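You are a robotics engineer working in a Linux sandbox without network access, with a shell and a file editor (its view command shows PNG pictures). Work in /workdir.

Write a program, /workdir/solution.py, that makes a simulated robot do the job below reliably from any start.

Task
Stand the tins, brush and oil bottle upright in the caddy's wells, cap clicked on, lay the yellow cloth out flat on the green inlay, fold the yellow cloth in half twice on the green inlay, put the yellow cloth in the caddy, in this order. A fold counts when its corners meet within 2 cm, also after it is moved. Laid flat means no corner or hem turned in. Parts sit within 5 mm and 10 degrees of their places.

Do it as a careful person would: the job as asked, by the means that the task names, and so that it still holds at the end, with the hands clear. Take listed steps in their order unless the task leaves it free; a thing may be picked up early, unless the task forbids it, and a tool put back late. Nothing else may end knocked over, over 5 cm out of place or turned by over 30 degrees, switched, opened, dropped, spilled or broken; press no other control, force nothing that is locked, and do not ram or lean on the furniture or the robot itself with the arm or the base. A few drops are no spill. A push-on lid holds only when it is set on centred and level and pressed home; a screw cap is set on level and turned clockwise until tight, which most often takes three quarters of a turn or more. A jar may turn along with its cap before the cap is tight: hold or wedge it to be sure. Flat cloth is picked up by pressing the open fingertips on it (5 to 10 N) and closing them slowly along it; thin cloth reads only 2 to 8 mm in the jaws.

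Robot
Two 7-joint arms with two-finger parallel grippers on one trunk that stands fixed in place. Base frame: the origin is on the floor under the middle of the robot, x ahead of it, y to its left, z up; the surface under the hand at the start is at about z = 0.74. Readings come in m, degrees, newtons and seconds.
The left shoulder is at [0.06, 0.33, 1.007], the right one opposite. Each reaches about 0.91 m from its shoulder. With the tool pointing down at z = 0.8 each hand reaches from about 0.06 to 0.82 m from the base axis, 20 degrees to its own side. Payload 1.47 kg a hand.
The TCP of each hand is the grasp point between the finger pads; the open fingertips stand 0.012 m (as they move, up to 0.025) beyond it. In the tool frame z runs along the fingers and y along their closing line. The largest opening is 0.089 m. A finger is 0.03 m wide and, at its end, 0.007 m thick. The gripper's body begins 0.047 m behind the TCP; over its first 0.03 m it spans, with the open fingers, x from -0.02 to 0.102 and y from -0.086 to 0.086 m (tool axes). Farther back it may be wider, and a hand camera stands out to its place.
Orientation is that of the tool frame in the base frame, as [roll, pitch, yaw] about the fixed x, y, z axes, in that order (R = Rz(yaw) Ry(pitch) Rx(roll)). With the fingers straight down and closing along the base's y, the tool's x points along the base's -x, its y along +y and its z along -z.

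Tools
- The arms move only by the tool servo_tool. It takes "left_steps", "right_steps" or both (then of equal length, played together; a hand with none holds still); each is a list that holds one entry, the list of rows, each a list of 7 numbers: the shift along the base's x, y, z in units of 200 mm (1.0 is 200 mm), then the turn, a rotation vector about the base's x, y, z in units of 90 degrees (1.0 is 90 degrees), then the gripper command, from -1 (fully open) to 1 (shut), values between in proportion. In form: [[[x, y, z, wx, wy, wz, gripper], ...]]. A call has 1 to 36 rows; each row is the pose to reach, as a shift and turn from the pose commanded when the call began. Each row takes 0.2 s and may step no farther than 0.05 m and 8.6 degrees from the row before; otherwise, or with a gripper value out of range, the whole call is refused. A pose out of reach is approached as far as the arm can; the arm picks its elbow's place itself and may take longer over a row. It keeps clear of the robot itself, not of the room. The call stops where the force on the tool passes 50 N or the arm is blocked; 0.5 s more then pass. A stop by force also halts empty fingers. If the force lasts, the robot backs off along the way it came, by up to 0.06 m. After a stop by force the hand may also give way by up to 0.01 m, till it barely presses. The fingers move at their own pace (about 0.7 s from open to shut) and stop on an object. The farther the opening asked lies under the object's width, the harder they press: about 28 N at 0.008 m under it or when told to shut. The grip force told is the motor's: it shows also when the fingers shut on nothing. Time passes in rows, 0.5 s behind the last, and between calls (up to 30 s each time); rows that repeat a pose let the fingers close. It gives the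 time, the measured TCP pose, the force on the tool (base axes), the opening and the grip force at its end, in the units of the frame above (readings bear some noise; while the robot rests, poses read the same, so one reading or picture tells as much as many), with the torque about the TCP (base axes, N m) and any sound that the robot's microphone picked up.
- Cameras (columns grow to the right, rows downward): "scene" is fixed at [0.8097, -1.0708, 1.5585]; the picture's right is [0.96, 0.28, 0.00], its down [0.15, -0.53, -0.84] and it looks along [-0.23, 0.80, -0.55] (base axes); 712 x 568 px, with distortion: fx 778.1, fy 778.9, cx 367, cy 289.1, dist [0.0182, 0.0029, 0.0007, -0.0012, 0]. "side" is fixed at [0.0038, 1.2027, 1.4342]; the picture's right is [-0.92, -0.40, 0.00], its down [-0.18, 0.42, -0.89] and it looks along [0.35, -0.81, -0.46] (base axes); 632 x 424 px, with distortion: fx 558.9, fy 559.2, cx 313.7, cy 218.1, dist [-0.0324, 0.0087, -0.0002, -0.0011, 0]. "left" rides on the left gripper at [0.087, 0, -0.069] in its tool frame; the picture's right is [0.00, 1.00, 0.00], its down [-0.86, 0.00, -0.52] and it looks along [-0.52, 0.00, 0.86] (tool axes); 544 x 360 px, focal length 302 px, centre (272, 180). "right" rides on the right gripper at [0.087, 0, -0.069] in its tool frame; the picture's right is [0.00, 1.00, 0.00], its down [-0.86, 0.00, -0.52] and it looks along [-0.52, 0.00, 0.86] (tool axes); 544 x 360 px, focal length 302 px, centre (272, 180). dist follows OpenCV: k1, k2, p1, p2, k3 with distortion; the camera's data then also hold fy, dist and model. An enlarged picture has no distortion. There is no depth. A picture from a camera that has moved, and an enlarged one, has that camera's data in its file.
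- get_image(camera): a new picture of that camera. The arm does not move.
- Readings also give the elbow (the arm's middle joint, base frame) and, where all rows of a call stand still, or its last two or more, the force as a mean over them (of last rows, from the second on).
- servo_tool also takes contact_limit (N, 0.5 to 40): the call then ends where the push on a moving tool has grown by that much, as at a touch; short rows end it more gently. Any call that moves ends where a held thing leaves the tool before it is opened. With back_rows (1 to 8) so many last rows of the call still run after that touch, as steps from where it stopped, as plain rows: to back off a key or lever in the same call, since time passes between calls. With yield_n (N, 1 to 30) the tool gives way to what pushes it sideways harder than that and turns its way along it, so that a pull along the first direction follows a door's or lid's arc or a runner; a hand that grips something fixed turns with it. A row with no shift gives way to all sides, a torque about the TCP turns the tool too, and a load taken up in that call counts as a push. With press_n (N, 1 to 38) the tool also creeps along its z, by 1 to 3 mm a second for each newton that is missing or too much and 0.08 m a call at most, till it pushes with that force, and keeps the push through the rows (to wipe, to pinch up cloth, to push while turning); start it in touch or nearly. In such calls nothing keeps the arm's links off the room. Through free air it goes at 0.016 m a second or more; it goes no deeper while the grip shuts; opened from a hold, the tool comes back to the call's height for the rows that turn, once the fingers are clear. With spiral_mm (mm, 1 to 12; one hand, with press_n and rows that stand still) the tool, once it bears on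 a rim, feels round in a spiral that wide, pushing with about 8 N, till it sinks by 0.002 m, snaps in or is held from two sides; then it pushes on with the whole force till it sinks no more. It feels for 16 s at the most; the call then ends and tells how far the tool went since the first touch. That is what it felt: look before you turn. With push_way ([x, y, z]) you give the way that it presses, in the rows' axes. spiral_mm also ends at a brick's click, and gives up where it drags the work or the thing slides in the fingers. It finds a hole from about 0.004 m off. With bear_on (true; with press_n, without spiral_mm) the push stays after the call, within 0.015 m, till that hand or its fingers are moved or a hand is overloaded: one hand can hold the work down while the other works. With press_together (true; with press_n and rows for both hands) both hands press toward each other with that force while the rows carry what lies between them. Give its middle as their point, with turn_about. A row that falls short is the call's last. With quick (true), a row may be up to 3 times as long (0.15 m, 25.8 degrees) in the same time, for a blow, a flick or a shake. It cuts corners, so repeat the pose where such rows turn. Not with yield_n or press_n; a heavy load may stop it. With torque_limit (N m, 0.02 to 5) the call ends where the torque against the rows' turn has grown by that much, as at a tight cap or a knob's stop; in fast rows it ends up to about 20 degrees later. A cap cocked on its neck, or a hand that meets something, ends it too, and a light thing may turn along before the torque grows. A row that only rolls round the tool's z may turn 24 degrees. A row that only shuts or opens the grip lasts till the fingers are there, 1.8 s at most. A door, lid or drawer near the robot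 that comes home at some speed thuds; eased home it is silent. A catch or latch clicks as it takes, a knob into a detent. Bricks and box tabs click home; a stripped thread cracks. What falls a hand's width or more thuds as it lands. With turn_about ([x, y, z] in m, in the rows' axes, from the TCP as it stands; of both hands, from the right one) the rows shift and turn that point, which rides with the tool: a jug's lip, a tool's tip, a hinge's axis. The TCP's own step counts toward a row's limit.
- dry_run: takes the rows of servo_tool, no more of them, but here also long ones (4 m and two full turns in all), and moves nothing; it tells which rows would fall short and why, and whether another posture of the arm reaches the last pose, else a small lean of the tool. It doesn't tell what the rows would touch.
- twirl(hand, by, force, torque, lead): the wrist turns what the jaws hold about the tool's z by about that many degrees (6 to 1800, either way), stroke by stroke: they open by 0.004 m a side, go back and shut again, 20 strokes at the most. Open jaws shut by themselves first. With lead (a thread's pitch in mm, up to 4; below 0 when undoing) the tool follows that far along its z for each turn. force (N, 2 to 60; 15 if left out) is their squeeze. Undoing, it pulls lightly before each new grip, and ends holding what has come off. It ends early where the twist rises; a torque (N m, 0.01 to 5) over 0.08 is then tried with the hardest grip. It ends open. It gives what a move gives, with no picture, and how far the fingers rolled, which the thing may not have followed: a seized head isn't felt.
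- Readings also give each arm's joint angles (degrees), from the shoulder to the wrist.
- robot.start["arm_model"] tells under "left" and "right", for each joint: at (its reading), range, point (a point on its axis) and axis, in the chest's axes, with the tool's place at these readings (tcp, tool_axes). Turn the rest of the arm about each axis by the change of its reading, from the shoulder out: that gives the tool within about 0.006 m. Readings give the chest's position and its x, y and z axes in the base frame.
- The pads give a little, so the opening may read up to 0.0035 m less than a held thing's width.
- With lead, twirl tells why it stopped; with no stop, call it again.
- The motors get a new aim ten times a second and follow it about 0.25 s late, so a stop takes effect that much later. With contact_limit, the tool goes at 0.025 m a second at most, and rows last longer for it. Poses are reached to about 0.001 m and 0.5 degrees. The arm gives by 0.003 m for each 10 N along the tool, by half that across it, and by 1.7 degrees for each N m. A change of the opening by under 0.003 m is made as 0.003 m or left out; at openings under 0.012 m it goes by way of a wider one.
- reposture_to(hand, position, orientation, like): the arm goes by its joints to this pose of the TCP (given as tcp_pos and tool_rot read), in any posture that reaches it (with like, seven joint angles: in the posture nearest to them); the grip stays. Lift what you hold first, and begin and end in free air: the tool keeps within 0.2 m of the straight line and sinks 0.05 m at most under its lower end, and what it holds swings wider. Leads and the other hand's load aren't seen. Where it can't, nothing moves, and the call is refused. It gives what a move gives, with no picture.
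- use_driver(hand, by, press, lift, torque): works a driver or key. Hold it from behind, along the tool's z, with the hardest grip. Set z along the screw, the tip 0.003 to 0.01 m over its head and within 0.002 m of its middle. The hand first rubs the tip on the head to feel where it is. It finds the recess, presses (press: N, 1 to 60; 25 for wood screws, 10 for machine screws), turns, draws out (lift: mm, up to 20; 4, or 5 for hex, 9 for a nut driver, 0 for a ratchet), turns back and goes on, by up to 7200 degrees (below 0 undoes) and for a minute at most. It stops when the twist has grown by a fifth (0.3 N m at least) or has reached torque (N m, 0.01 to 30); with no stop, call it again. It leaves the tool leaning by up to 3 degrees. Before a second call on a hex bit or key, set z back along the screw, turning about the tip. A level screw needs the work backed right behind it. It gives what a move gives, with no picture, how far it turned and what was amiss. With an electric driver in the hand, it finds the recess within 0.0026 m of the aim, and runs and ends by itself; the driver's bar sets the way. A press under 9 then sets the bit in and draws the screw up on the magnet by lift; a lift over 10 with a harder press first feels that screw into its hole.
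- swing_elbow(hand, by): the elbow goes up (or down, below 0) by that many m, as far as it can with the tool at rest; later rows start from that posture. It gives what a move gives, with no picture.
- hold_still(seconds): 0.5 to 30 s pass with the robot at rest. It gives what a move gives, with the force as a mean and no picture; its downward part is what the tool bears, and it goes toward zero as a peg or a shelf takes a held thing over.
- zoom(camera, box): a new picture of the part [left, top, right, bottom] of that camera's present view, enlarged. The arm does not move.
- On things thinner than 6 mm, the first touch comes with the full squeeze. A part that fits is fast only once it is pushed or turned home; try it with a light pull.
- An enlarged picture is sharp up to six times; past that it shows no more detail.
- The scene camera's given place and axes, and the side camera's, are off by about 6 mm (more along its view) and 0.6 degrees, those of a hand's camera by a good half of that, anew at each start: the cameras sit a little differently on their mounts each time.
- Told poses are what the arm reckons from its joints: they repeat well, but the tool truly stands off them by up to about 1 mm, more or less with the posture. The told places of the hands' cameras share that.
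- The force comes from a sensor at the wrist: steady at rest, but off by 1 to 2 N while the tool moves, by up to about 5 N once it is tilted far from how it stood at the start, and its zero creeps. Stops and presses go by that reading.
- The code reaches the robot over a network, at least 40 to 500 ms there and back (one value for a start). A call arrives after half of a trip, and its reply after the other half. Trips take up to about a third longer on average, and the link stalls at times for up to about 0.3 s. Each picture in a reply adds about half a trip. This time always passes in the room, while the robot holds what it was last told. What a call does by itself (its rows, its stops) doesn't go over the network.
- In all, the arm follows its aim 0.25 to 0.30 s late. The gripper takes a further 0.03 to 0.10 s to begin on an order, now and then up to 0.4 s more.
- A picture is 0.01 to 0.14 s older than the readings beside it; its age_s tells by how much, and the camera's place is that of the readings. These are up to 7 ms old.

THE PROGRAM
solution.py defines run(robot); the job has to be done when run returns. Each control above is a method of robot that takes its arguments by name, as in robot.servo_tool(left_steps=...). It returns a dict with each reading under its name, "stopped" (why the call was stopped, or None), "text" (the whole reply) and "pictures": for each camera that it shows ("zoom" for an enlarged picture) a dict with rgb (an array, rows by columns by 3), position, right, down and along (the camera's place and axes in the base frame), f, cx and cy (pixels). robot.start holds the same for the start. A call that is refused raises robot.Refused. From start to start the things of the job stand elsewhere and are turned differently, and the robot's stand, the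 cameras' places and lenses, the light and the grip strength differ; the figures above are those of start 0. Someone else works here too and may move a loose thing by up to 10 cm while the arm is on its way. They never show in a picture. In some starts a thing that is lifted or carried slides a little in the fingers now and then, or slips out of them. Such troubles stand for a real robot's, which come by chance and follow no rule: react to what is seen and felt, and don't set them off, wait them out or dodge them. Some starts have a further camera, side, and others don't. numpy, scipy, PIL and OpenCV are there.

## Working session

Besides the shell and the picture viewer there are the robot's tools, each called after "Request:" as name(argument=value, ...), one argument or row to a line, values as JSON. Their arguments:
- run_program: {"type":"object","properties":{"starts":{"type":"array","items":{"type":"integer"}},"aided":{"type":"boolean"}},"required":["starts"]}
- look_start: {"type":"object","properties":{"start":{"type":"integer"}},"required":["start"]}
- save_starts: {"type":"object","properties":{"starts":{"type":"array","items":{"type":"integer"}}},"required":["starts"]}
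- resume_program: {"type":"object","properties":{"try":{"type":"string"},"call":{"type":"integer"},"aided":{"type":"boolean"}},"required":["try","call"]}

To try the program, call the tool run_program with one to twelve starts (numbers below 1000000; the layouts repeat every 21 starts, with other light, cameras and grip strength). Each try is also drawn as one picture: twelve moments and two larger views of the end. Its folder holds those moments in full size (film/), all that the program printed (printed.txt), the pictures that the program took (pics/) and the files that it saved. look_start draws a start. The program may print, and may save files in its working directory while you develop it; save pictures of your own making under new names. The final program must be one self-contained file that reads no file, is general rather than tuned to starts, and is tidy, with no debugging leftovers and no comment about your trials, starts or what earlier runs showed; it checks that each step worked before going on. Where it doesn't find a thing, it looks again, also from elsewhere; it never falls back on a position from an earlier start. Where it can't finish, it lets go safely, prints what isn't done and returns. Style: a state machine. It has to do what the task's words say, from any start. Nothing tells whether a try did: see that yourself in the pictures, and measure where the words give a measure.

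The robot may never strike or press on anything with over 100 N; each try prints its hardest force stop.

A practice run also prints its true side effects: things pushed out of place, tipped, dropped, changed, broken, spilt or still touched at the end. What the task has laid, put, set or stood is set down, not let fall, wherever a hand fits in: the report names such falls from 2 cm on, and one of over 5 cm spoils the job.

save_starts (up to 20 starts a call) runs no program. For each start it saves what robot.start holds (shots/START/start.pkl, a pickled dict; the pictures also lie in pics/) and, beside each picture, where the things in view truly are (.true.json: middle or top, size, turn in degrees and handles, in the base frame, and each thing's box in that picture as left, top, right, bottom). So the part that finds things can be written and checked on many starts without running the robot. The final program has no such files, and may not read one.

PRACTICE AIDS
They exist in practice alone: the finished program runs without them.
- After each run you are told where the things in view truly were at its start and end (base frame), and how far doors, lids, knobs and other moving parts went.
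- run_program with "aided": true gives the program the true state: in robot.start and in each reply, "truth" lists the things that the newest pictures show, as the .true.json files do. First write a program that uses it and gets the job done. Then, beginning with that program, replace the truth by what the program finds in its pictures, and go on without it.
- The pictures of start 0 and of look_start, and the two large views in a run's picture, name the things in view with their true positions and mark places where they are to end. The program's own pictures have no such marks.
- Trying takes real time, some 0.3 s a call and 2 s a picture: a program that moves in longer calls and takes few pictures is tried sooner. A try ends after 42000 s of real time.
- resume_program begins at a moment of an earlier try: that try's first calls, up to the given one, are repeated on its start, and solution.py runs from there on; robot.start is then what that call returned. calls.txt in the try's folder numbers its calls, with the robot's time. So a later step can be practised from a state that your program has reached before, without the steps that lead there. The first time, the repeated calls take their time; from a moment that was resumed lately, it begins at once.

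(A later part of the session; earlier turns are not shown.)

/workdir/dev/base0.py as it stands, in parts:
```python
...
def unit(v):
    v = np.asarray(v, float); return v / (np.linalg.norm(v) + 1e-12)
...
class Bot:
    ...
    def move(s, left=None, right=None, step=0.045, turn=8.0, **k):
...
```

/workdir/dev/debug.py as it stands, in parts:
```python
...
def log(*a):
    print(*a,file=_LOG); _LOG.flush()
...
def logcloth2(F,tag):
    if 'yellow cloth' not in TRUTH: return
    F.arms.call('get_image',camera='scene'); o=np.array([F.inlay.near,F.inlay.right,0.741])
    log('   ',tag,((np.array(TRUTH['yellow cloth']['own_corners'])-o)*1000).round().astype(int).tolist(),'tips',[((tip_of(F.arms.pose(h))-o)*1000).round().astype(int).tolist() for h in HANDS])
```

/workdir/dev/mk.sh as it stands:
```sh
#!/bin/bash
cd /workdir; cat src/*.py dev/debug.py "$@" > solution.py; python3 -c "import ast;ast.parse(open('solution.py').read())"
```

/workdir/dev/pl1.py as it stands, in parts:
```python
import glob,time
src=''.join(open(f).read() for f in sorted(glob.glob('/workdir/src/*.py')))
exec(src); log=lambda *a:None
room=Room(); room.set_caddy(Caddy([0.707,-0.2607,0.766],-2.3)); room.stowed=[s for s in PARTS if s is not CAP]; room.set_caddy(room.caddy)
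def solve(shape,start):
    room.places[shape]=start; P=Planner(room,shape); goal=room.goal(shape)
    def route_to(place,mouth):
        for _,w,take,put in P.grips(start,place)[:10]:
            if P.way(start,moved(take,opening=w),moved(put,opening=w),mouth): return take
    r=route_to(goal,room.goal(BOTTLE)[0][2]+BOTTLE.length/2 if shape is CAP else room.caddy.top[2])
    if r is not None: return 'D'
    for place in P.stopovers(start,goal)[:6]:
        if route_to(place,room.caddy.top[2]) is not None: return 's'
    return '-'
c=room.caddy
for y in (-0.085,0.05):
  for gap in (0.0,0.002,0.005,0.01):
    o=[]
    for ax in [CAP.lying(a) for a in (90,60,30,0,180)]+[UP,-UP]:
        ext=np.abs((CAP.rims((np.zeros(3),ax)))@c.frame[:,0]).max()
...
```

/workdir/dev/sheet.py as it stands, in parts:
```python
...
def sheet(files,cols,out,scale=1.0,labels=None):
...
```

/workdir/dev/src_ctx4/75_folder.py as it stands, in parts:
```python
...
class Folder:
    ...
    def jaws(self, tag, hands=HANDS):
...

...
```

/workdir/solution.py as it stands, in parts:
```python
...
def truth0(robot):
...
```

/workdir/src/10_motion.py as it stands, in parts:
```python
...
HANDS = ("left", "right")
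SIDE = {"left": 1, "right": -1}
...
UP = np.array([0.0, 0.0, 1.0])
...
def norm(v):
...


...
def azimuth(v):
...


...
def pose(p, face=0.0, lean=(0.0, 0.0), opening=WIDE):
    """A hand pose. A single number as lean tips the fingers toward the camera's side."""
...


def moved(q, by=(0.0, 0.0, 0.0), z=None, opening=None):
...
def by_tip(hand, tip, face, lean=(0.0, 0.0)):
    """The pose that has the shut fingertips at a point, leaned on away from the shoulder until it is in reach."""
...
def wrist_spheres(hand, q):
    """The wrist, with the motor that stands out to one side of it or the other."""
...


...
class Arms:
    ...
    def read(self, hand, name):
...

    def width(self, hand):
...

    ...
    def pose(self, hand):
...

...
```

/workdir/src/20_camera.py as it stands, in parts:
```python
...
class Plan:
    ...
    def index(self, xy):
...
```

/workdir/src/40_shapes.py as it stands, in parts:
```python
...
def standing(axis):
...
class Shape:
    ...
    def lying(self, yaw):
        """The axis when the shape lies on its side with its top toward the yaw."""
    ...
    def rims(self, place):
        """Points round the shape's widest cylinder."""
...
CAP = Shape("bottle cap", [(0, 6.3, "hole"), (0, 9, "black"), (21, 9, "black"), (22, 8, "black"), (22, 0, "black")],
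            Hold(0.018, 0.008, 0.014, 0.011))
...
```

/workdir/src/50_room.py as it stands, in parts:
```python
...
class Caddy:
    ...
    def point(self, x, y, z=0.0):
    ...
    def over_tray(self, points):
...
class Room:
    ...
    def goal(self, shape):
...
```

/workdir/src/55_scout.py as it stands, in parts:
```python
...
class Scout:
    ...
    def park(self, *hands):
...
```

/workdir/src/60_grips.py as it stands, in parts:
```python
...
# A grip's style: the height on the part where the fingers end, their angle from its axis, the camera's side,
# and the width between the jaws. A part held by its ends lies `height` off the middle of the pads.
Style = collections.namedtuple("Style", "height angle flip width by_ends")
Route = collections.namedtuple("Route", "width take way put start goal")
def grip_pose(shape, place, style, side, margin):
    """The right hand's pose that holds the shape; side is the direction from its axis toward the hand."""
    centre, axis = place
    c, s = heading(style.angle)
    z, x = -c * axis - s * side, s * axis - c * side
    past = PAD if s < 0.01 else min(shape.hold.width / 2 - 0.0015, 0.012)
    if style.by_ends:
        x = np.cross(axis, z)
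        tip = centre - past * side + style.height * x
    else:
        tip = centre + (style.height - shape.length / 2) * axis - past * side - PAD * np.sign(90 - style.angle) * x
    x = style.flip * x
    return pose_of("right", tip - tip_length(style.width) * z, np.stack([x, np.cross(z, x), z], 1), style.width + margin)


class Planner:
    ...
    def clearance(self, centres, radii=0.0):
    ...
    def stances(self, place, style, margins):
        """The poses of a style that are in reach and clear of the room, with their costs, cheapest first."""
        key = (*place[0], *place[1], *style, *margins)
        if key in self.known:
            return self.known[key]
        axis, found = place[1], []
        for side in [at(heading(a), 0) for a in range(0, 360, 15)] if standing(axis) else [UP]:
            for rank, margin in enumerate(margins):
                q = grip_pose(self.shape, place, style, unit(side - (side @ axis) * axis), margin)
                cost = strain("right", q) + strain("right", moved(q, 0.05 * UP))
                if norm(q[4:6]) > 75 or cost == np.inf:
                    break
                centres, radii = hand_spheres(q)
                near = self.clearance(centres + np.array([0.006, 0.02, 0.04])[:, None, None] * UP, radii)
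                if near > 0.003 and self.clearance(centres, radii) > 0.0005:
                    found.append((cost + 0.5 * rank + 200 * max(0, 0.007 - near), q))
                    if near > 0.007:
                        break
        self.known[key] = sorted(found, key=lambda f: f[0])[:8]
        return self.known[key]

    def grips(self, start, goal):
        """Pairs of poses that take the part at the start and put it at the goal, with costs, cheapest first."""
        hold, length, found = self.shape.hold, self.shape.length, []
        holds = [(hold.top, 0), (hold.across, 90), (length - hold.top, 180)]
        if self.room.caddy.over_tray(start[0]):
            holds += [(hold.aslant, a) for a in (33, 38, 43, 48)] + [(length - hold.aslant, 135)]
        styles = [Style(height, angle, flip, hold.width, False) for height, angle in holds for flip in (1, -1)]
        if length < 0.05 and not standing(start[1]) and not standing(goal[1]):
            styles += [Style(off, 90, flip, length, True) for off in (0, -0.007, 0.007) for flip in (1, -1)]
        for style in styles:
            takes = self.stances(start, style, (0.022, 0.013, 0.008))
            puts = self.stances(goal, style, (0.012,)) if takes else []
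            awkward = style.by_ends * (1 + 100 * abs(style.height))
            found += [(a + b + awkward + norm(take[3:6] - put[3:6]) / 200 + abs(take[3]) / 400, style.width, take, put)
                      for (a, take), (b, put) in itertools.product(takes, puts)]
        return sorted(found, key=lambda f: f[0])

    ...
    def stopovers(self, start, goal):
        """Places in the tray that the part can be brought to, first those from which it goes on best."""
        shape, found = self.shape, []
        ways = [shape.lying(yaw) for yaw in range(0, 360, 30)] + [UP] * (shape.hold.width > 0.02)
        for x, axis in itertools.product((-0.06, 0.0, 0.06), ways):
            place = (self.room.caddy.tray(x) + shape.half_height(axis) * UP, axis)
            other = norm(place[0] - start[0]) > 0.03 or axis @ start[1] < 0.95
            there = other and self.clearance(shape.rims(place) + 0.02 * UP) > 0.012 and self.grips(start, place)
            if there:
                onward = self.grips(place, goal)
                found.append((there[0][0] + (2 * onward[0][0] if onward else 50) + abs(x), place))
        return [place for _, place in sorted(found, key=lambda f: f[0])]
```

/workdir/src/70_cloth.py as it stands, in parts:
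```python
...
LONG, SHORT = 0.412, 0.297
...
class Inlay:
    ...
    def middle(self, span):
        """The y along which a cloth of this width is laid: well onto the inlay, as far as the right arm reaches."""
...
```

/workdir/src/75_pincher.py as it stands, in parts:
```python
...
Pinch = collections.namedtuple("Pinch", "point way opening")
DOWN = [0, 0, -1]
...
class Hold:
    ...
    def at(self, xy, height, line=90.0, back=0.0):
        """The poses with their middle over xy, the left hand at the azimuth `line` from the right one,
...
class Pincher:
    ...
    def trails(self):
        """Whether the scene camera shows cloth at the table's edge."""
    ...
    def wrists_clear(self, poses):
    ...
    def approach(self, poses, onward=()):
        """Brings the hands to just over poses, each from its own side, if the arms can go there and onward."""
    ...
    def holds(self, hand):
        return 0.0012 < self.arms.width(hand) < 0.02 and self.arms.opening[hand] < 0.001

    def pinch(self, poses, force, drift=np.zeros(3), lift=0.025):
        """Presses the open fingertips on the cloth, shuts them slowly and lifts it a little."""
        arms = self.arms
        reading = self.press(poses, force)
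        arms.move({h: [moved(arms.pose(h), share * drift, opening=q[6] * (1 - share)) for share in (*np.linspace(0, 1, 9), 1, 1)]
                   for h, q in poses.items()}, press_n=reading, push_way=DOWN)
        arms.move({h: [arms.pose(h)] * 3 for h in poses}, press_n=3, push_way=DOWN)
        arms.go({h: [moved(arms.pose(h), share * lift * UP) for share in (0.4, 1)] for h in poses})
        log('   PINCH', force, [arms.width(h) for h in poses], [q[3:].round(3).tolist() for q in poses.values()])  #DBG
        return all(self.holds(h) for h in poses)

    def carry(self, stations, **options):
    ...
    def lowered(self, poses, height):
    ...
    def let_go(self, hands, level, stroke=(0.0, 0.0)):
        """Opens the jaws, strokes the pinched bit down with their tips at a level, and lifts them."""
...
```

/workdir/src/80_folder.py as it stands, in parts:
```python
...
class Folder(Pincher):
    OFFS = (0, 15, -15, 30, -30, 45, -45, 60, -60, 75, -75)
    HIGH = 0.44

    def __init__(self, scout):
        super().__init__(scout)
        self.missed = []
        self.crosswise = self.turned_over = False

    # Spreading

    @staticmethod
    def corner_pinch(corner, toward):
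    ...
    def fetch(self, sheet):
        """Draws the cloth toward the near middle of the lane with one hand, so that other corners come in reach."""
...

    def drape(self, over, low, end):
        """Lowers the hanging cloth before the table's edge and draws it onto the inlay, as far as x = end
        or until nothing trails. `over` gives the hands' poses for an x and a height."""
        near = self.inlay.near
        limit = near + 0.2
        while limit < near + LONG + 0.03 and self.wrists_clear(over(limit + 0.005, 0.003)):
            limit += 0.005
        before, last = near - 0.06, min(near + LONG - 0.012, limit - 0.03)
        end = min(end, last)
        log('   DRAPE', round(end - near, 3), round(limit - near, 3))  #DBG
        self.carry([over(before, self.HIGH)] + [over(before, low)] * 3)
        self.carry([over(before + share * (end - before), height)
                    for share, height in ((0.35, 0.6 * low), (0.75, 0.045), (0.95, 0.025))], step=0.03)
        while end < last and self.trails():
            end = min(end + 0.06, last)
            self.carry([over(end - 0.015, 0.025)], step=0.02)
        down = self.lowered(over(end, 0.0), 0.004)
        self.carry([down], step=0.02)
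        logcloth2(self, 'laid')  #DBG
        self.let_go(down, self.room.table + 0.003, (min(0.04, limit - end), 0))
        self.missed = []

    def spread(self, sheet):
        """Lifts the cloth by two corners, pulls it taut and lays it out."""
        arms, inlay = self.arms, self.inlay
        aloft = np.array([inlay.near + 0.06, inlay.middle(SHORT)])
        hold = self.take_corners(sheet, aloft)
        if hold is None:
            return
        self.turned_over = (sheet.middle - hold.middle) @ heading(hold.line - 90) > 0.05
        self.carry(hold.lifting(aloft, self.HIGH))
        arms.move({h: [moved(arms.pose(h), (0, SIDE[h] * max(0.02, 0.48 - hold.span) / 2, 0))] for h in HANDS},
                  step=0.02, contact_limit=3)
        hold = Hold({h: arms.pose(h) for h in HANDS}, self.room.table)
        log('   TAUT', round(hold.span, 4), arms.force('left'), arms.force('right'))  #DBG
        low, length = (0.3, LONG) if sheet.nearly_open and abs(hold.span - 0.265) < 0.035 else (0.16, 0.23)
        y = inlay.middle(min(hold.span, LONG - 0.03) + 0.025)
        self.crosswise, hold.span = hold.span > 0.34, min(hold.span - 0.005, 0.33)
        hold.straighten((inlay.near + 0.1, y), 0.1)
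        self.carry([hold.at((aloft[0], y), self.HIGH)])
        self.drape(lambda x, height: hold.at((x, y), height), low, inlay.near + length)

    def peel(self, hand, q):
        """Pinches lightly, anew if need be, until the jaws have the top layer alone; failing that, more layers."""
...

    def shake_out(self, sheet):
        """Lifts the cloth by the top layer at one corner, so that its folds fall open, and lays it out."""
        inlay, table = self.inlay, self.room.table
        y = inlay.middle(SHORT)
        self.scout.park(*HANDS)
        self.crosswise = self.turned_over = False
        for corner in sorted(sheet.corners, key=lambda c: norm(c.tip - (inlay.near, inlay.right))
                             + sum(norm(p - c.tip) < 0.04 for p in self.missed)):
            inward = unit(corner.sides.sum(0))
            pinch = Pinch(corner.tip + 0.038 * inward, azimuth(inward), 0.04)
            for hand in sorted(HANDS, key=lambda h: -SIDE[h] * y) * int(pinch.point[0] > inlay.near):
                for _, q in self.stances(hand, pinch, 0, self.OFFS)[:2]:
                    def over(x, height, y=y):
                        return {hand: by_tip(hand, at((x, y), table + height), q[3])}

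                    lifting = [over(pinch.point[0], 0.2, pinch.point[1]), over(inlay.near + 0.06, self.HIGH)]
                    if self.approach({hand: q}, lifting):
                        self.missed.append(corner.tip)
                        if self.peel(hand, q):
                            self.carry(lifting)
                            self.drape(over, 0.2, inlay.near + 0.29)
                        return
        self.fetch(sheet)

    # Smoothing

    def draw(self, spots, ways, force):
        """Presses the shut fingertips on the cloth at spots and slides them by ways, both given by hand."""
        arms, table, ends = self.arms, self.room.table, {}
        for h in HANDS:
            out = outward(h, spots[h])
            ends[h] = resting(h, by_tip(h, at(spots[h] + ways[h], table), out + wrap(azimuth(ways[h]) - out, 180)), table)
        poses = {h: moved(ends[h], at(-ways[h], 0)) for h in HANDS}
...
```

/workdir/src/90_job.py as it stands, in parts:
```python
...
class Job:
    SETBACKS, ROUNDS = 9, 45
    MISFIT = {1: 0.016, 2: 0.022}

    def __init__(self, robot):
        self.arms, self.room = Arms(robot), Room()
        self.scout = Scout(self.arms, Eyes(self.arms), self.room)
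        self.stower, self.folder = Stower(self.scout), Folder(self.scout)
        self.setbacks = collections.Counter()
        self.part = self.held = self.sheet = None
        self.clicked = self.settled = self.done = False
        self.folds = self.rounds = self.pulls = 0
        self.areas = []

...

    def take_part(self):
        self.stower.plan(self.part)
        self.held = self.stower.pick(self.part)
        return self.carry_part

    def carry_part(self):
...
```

```bash
cd /workdir; for f in runs/048*/log.txt runs/028*/log.txt runs/02[3-7]*/log.txt; do grep -B3 -E "TROUBLE.*(slipped|left the tool)" $f | grep -E "^#|TROUBLE" | tail -n 8 | sed -E 's/real[0-9]+//; s/\[-?[0-9]+, -?[0-9]+, -?[0-9]+\]//g; s/F\[[^]]*\]//g' | cut -c1-170 | sed "s|^|$(echo $f | cut -c6-17) |"; done | head -60
```

```text
048_start10/ #72 get_image t=None  {'camera': 'scene'}
048_start10/ #73 servo_tool t=152.2   n3 L[0.6914, 0.0198, 0.7891]  w0.0017 g21.8
048_start10/ #74 servo_tool t=153.4   n2 L[0.706, 0.0198, 0.7693]  w0.0012 g22.2
048_start10/ TROUBLE the cloth has slipped out
048_start2/l #104 servo_tool t=203.2   n3 L[0.785, 0.0582, 0.7883]  w0.0018 g18.7
048_start2/l #105 get_image t=None  {'camera': 'scene'}
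048_start2/l #106 servo_tool t=205.4   n2 L[0.8222, 0.0591, 0.785]  w0.001 g18.5
048_start2/l TROUBLE the cloth has slipped out
048_start2/l #469 servo_tool t=925.5   n11 L[0.5158, 0.0559, 1.2041]  w0.0018 g28.2 | hardest press of base, trunk or arm so far: 63 N stops so far: 1
048_start2/l #470 servo_tool t=928.4   n11 L[0.3969, 0.0557, 0.964]  w0.0018 g28.0 | hardest press of base, trunk or arm so far: 63 N stops so far: 1
048_start2/l #471 servo_tool t=932.1   n14 L[0.7281, 0.0557, 0.7883]  w0.001 g28.0 | hardest press of base, trunk or arm so far: 63 N stops so far: 1
048_start2/l TROUBLE the cloth has slipped out
028_start12/ #345 servo_tool t=719.7  {'contact_limit': 3} n8 L[0.4173, 0.1302, 1.2045]  w0.0 g17.4 n8 R[0.4158, -0.0957, 1.2052]  w0.0049 g24.0 | stops so far: 1, the hardest at 65 N
028_start12/ #346 servo_tool t=723.0   n13 L[0.2965, 0.1047, 0.9253]  w0.0 g16.8 n13 R[0.2963, -0.117, 0.9254]  w0.0049 g24.0 | stops so far: 1, the hardest at 65 N
028_start12/ TROUBLE the cloth has slipped out
028_start2/l #14 servo_tool t=32.0   n22 R[0.5251, -0.0939, 0.7671]  w0.0343 g0.0
028_start2/l #15 servo_tool t=33.4   n3 R[0.5268, -0.0919, 0.7673]  w0.014 g28.1
028_start2/l #16 servo_tool t=34.6   n20 R[0.5313, -0.1058, 0.8968]  w0.0 g22.4 | stopped in row 4 (right hand): the held thing left the tool; the commanded pose is now the measured o
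028_start2/l TROUBLE the right hand did not arrive (stopped in row 4 (right hand): the held thing left the tool; the commanded pose is now the measured one)
```

```bash
cd /workdir; python3 - <<'E'
import re
def sub(f,a,b):
    s=open(f).read(); assert s.count(a)==1,(f,a,s.count(a)); open(f,'w').write(s.replace(a,b))
f='src/75_pincher.py'
sub(f,"return 0.0012 < self.arms.width(hand)","return 0.0007 < self.arms.width(hand)")
sub(f,'''        """Presses the open fingertips on the cloth, shuts them slowly and lifts it a little."""''',
'''        """Presses the open fingertips on the cloth, shuts them slowly, and once more where the cloth
        has given way and left them slack; then lifts it a little."""''')
sub(f,'''        arms.move({h: [arms.pose(h)] * 3 for h in poses}, press_n=3, push_way=DOWN)
''','''        for _ in range(3):
            slack = [h for h in poses if arms.read(h, "finger_force") < 16]
            if slack:
                log('   SLACK', [(arms.width(h), float(arms.read(h, "finger_force"))) for h in slack])  #DBG
                arms.move({h: [moved(arms.pose(h), opening=opening) for opening in (0.007, 0.0, 0.0)] for h in slack})
        arms.move({h: [arms.pose(h)] * 3 for h in poses}, press_n=3, push_way=DOWN)
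''')
f='src/80_folder.py'
s=open(f).read()
a=s.index("    def drape(self"); b=s.index("    def spread(self")
s=s[:a]+'''    def drape(self, hold, y, low, end):
        """Lowers the hanging cloth before the table's edge and draws it along the line y onto the inlay,
        as far as x = end or until nothing trails."""
        near = self.inlay.near
        limit = near + 0.2
        while limit < near + LONG + 0.03 and self.wrists_clear(hold.at((limit + 0.005, y), 0.003)):
            limit += 0.005
        before, last = near - 0.06, min(near + LONG - 0.012, limit - 0.03)
        end = min(end, last)
        log('   DRAPE', round(end - near, 3), round(limit - near, 3))  #DBG
        self.carry([hold.at((before, y), self.HIGH)] + [hold.at((before, y), low)] * 3)
        self.carry([hold.at((before + share * (end - before), y), height)
                    for share, height in ((0.35, 0.6 * low), (0.75, 0.045), (0.95, 0.025))], step=0.03)
        while end < last and self.trails():
            end = min(end + 0.06, last)
            self.carry([hold.at((end - 0.015, y), 0.025)], step=0.02)
        self.carry([self.lowered(hold.at((end, y), 0.0), 0.004)], step=0.02)
        logcloth2(self, 'laid')  #DBG
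        self.let_go(HANDS, self.room.table + 0.003, (min(0.04, limit - end), 0))
        self.missed = []

'''+s[b:]
s=s.replace("self.drape(lambda x, height: hold.at((x, y), height), low, inlay.near + length)","self.drape(hold, y, low, inlay.near + length)")
a=s.index("    def shake_out(self"); b=s.index("    # Smoothing")
s=s[:a]+'''    def shake_out(self, sheet):
        """Lifts the cloth by the top layer at one corner, so that its folds fall open, and lays it out aslant.
        As only one hand has it, it stays over the table."""
        inlay, table = self.inlay, self.room.table
        y = inlay.middle(SHORT)
        self.scout.park(*HANDS)
        self.crosswise = self.turned_over = False
        for corner in sorted(sheet.corners, key=lambda c: norm(c.tip - (inlay.near, inlay.right))
                             + sum(norm(p - c.tip) < 0.04 for p in self.missed)):
            inward = unit(corner.sides.sum(0))
            pinch = Pinch(corner.tip + 0.038 * inward, azimuth(inward), 0.04)
            for hand in sorted(HANDS, key=lambda h: -SIDE[h] * y) * int(pinch.point[0] > inlay.near):
                tips = [at(pinch.point, table + 0.2)] + [(inlay.near + ahead, y + SIDE[hand] * aside, table + height)
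                                                        for ahead, aside, height in self.ASLANT]
                for _, q in self.stances(hand, pinch, 0, self.OFFS)[:2]:
                    way = [{hand: by_tip(hand, np.array(tip), q[3])} for tip in tips]
                    if self.approach({hand: q}, way):
                        self.missed.append(corner.tip)
                        if self.peel(hand, q):
                            self.carry(way[:2])
                            self.carry(way[2:] + [self.lowered(way[-1], 0.004)], step=0.03)
                            self.let_go([hand], table + 0.003, 0.025 * unit((1, SIDE[hand])))
                            self.missed = []
                        return
        self.fetch(sheet)

'''+s[b:]
s=s.replace("    HIGH = 0.44\n","    HIGH = 0.44\n    ASLANT = ((0.09, -0.09, 0.47), (0.07, -0.1, 0.4), (0.17, -0.02, 0.19), (0.28, 0.07, 0.05), (0.32, 0.1, 0.02))\n")
open(f,'w').write(s)

f='src/60_grips.py'
sub(f,'''# and the width between the jaws. A part held by its ends lies `height` off the middle of the pads.
Style = collections.namedtuple("Style", "height angle flip width by_ends")''','''# the width between the jaws, whether they take the part by its ends, and how far off the middle of their pads.
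Style = collections.namedtuple("Style", "height angle flip width by_ends off")''')
sub(f,"        tip = centre - past * side + style.height * x\n","        tip = centre - past * side\n")
sub(f,"    x = style.flip * x\n","    tip, x = tip + style.off * x, style.flip * x\n")
sub(f,'''        styles = [Style(height, angle, flip, hold.width, False) for height, angle in holds for flip in (1, -1)]
        if length < 0.05 and not standing(start[1]) and not standing(goal[1]):
            styles += [Style(off, 90, flip, length, True) for off in (0, -0.007, 0.007) for flip in (1, -1)]
''','''        cramped = not standing(goal[1]) and self.clearance(self.shape.rims(start) + 0.008 * UP) < 0.0075
        offs = (0, 0.006, -0.006, 0.0115, -0.0115) if cramped else (0,)
        styles = [Style(*how, flip, hold.width, False, off) for how in holds for flip in (1, -1) for off in offs]
        if length < 0.05 and not standing(start[1]) and not standing(goal[1]):
            styles += [Style(0, 90, flip, length, True, off) for flip in (1, -1) for off in offs]
''')
sub(f,"awkward = style.by_ends * (1 + 100 * abs(style.height))","awkward = style.by_ends + 150 * abs(style.off)")
sub(f,"if norm(q[4:6]) > 75 or cost == np.inf:","if norm(q[4:6]) > 75 or cost == np.inf or self.clearance(*wrist_spheres(\"right\", q)) < 0:")
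sub(f,"cramped = not standing(goal[1]) and self.clearance(self.shape.rims(start) + 0.008 * UP) < 0.0075","cramped = self.room.caddy.over_tray(goal[0]) and self.clearance(self.shape.rims(start) + 0.015 * UP) < 0.0145")
E
timeout 500 python3 dev/pl1.py
```

```text
-0.085 0.0 ['s', '-', '-', 's', 's', '-', '-'] 3.0
-0.085 0.002 ['s', '-', '-', 's', 's', '-', '-'] 2.5
-0.085 0.005 ['s', 's', 's', 's', 's', '-', '-'] 2.3
-0.085 0.01 ['s', 's', 's', 's', 's', 'D', '-'] 2.3
0.05 0.0 ['s', '-', '-', 's', 's', 'D', '-'] 2.9
0.05 0.002 ['s', '-', '-', 's', 's', 'D', '-'] 1.9
0.05 0.005 ['s', 's', 's', 's', 's', '-', '-'] 2.2
0.05 0.01 ['s', 's', 's', 's', 's', 'D', '-'] 2.9
```

```bash
cd /workdir; python3 - <<'E'
def sub(f,a,b):
    s=open(f).read(); assert s.count(a)==1,(f,a,s.count(a)); open(f,'w').write(s.replace(a,b))
f='src/60_grips.py'
sub(f,"cramped = self.room.caddy.over_tray(goal[0]) and self.clearance(","cramped = self.clearance(")
sub(f,"""        ways = [shape.lying(yaw) for yaw in range(0, 360, 30)] + [UP] * (shape.hold.width > 0.02)
""","""        ways = [shape.lying(yaw) for yaw in range(0, 360, 30)] + [UP] * (shape.hold.width > 0.02)
        ways += [start[1]] * bool(shape is CAP and standing(start[1]))
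""")
E
timeout 500 python3 dev/pl1.py
```

```text
-0.085 0.0 ['s', '-', '-', 's', 's', 'D', 's'] 4.4
-0.085 0.002 ['s', '-', '-', 's', 's', 'D', 's'] 4.4
-0.085 0.005 ['s', 's', 's', 's', 's', 'D', 's'] 4.7
-0.085 0.01 ['s', 's', 's', 's', 's', 'D', 's'] 4.5
0.05 0.0 ['s', '-', '-', 's', 's', 'D', 's'] 4.6
0.05 0.002 ['s', '-', '-', 's', 's', 'D', 's'] 4.8
0.05 0.005 ['s', 's', 's', 's', 's', 'D', 's'] 4.0
0.05 0.01 ['s', 's', 's', 's', 's', 'D', 's'] 5.7
```

```bash
cd /workdir; python3 - <<'E'
def sub(f,a,b):
    s=open(f).read(); assert s.count(a)==1,(f,a,s.count(a)); open(f,'w').write(s.replace(a,b))
sub('src/60_grips.py',"ways += [start[1]] * bool(shape is CAP and standing(start[1]))","ways += [start[1]] * bool(shape is CAP and standing(start[1]) and not self.room.caddy.over_tray(start[0]))")
f='src/90_job.py'
sub(f,"    SETBACKS, ROUNDS = 9, 45\n","    SETBACKS, TAKES, ROUNDS = 9, 14, 45\n")
sub(f,"        self.setbacks = collections.Counter()\n","        self.setbacks, self.takes = collections.Counter(), collections.Counter()\n")
sub(f,"""    def take_part(self):
""","""    def take_part(self):
        self.takes[self.part] += 1
        if self.takes[self.part] > self.TAKES:
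            return self.finish
""")
E
cat > dev/full.py <<'E'
class Lab(Job):
    LIMIT=7200
    def look_at_cloth(self):
        if _time.time()-_T0>self.LIMIT: print('time up'); return None
        return Job.look_at_cloth(self)
def run(robot):
    truth0(robot); J=Lab(robot); J.run(); print('rounds',J.rounds,int(_time.time()-_T0))
E
dev/mk.sh dev/full.py; python3 -m pyflakes solution.py 2>/dev/null | head
```

```text
(no output)
```

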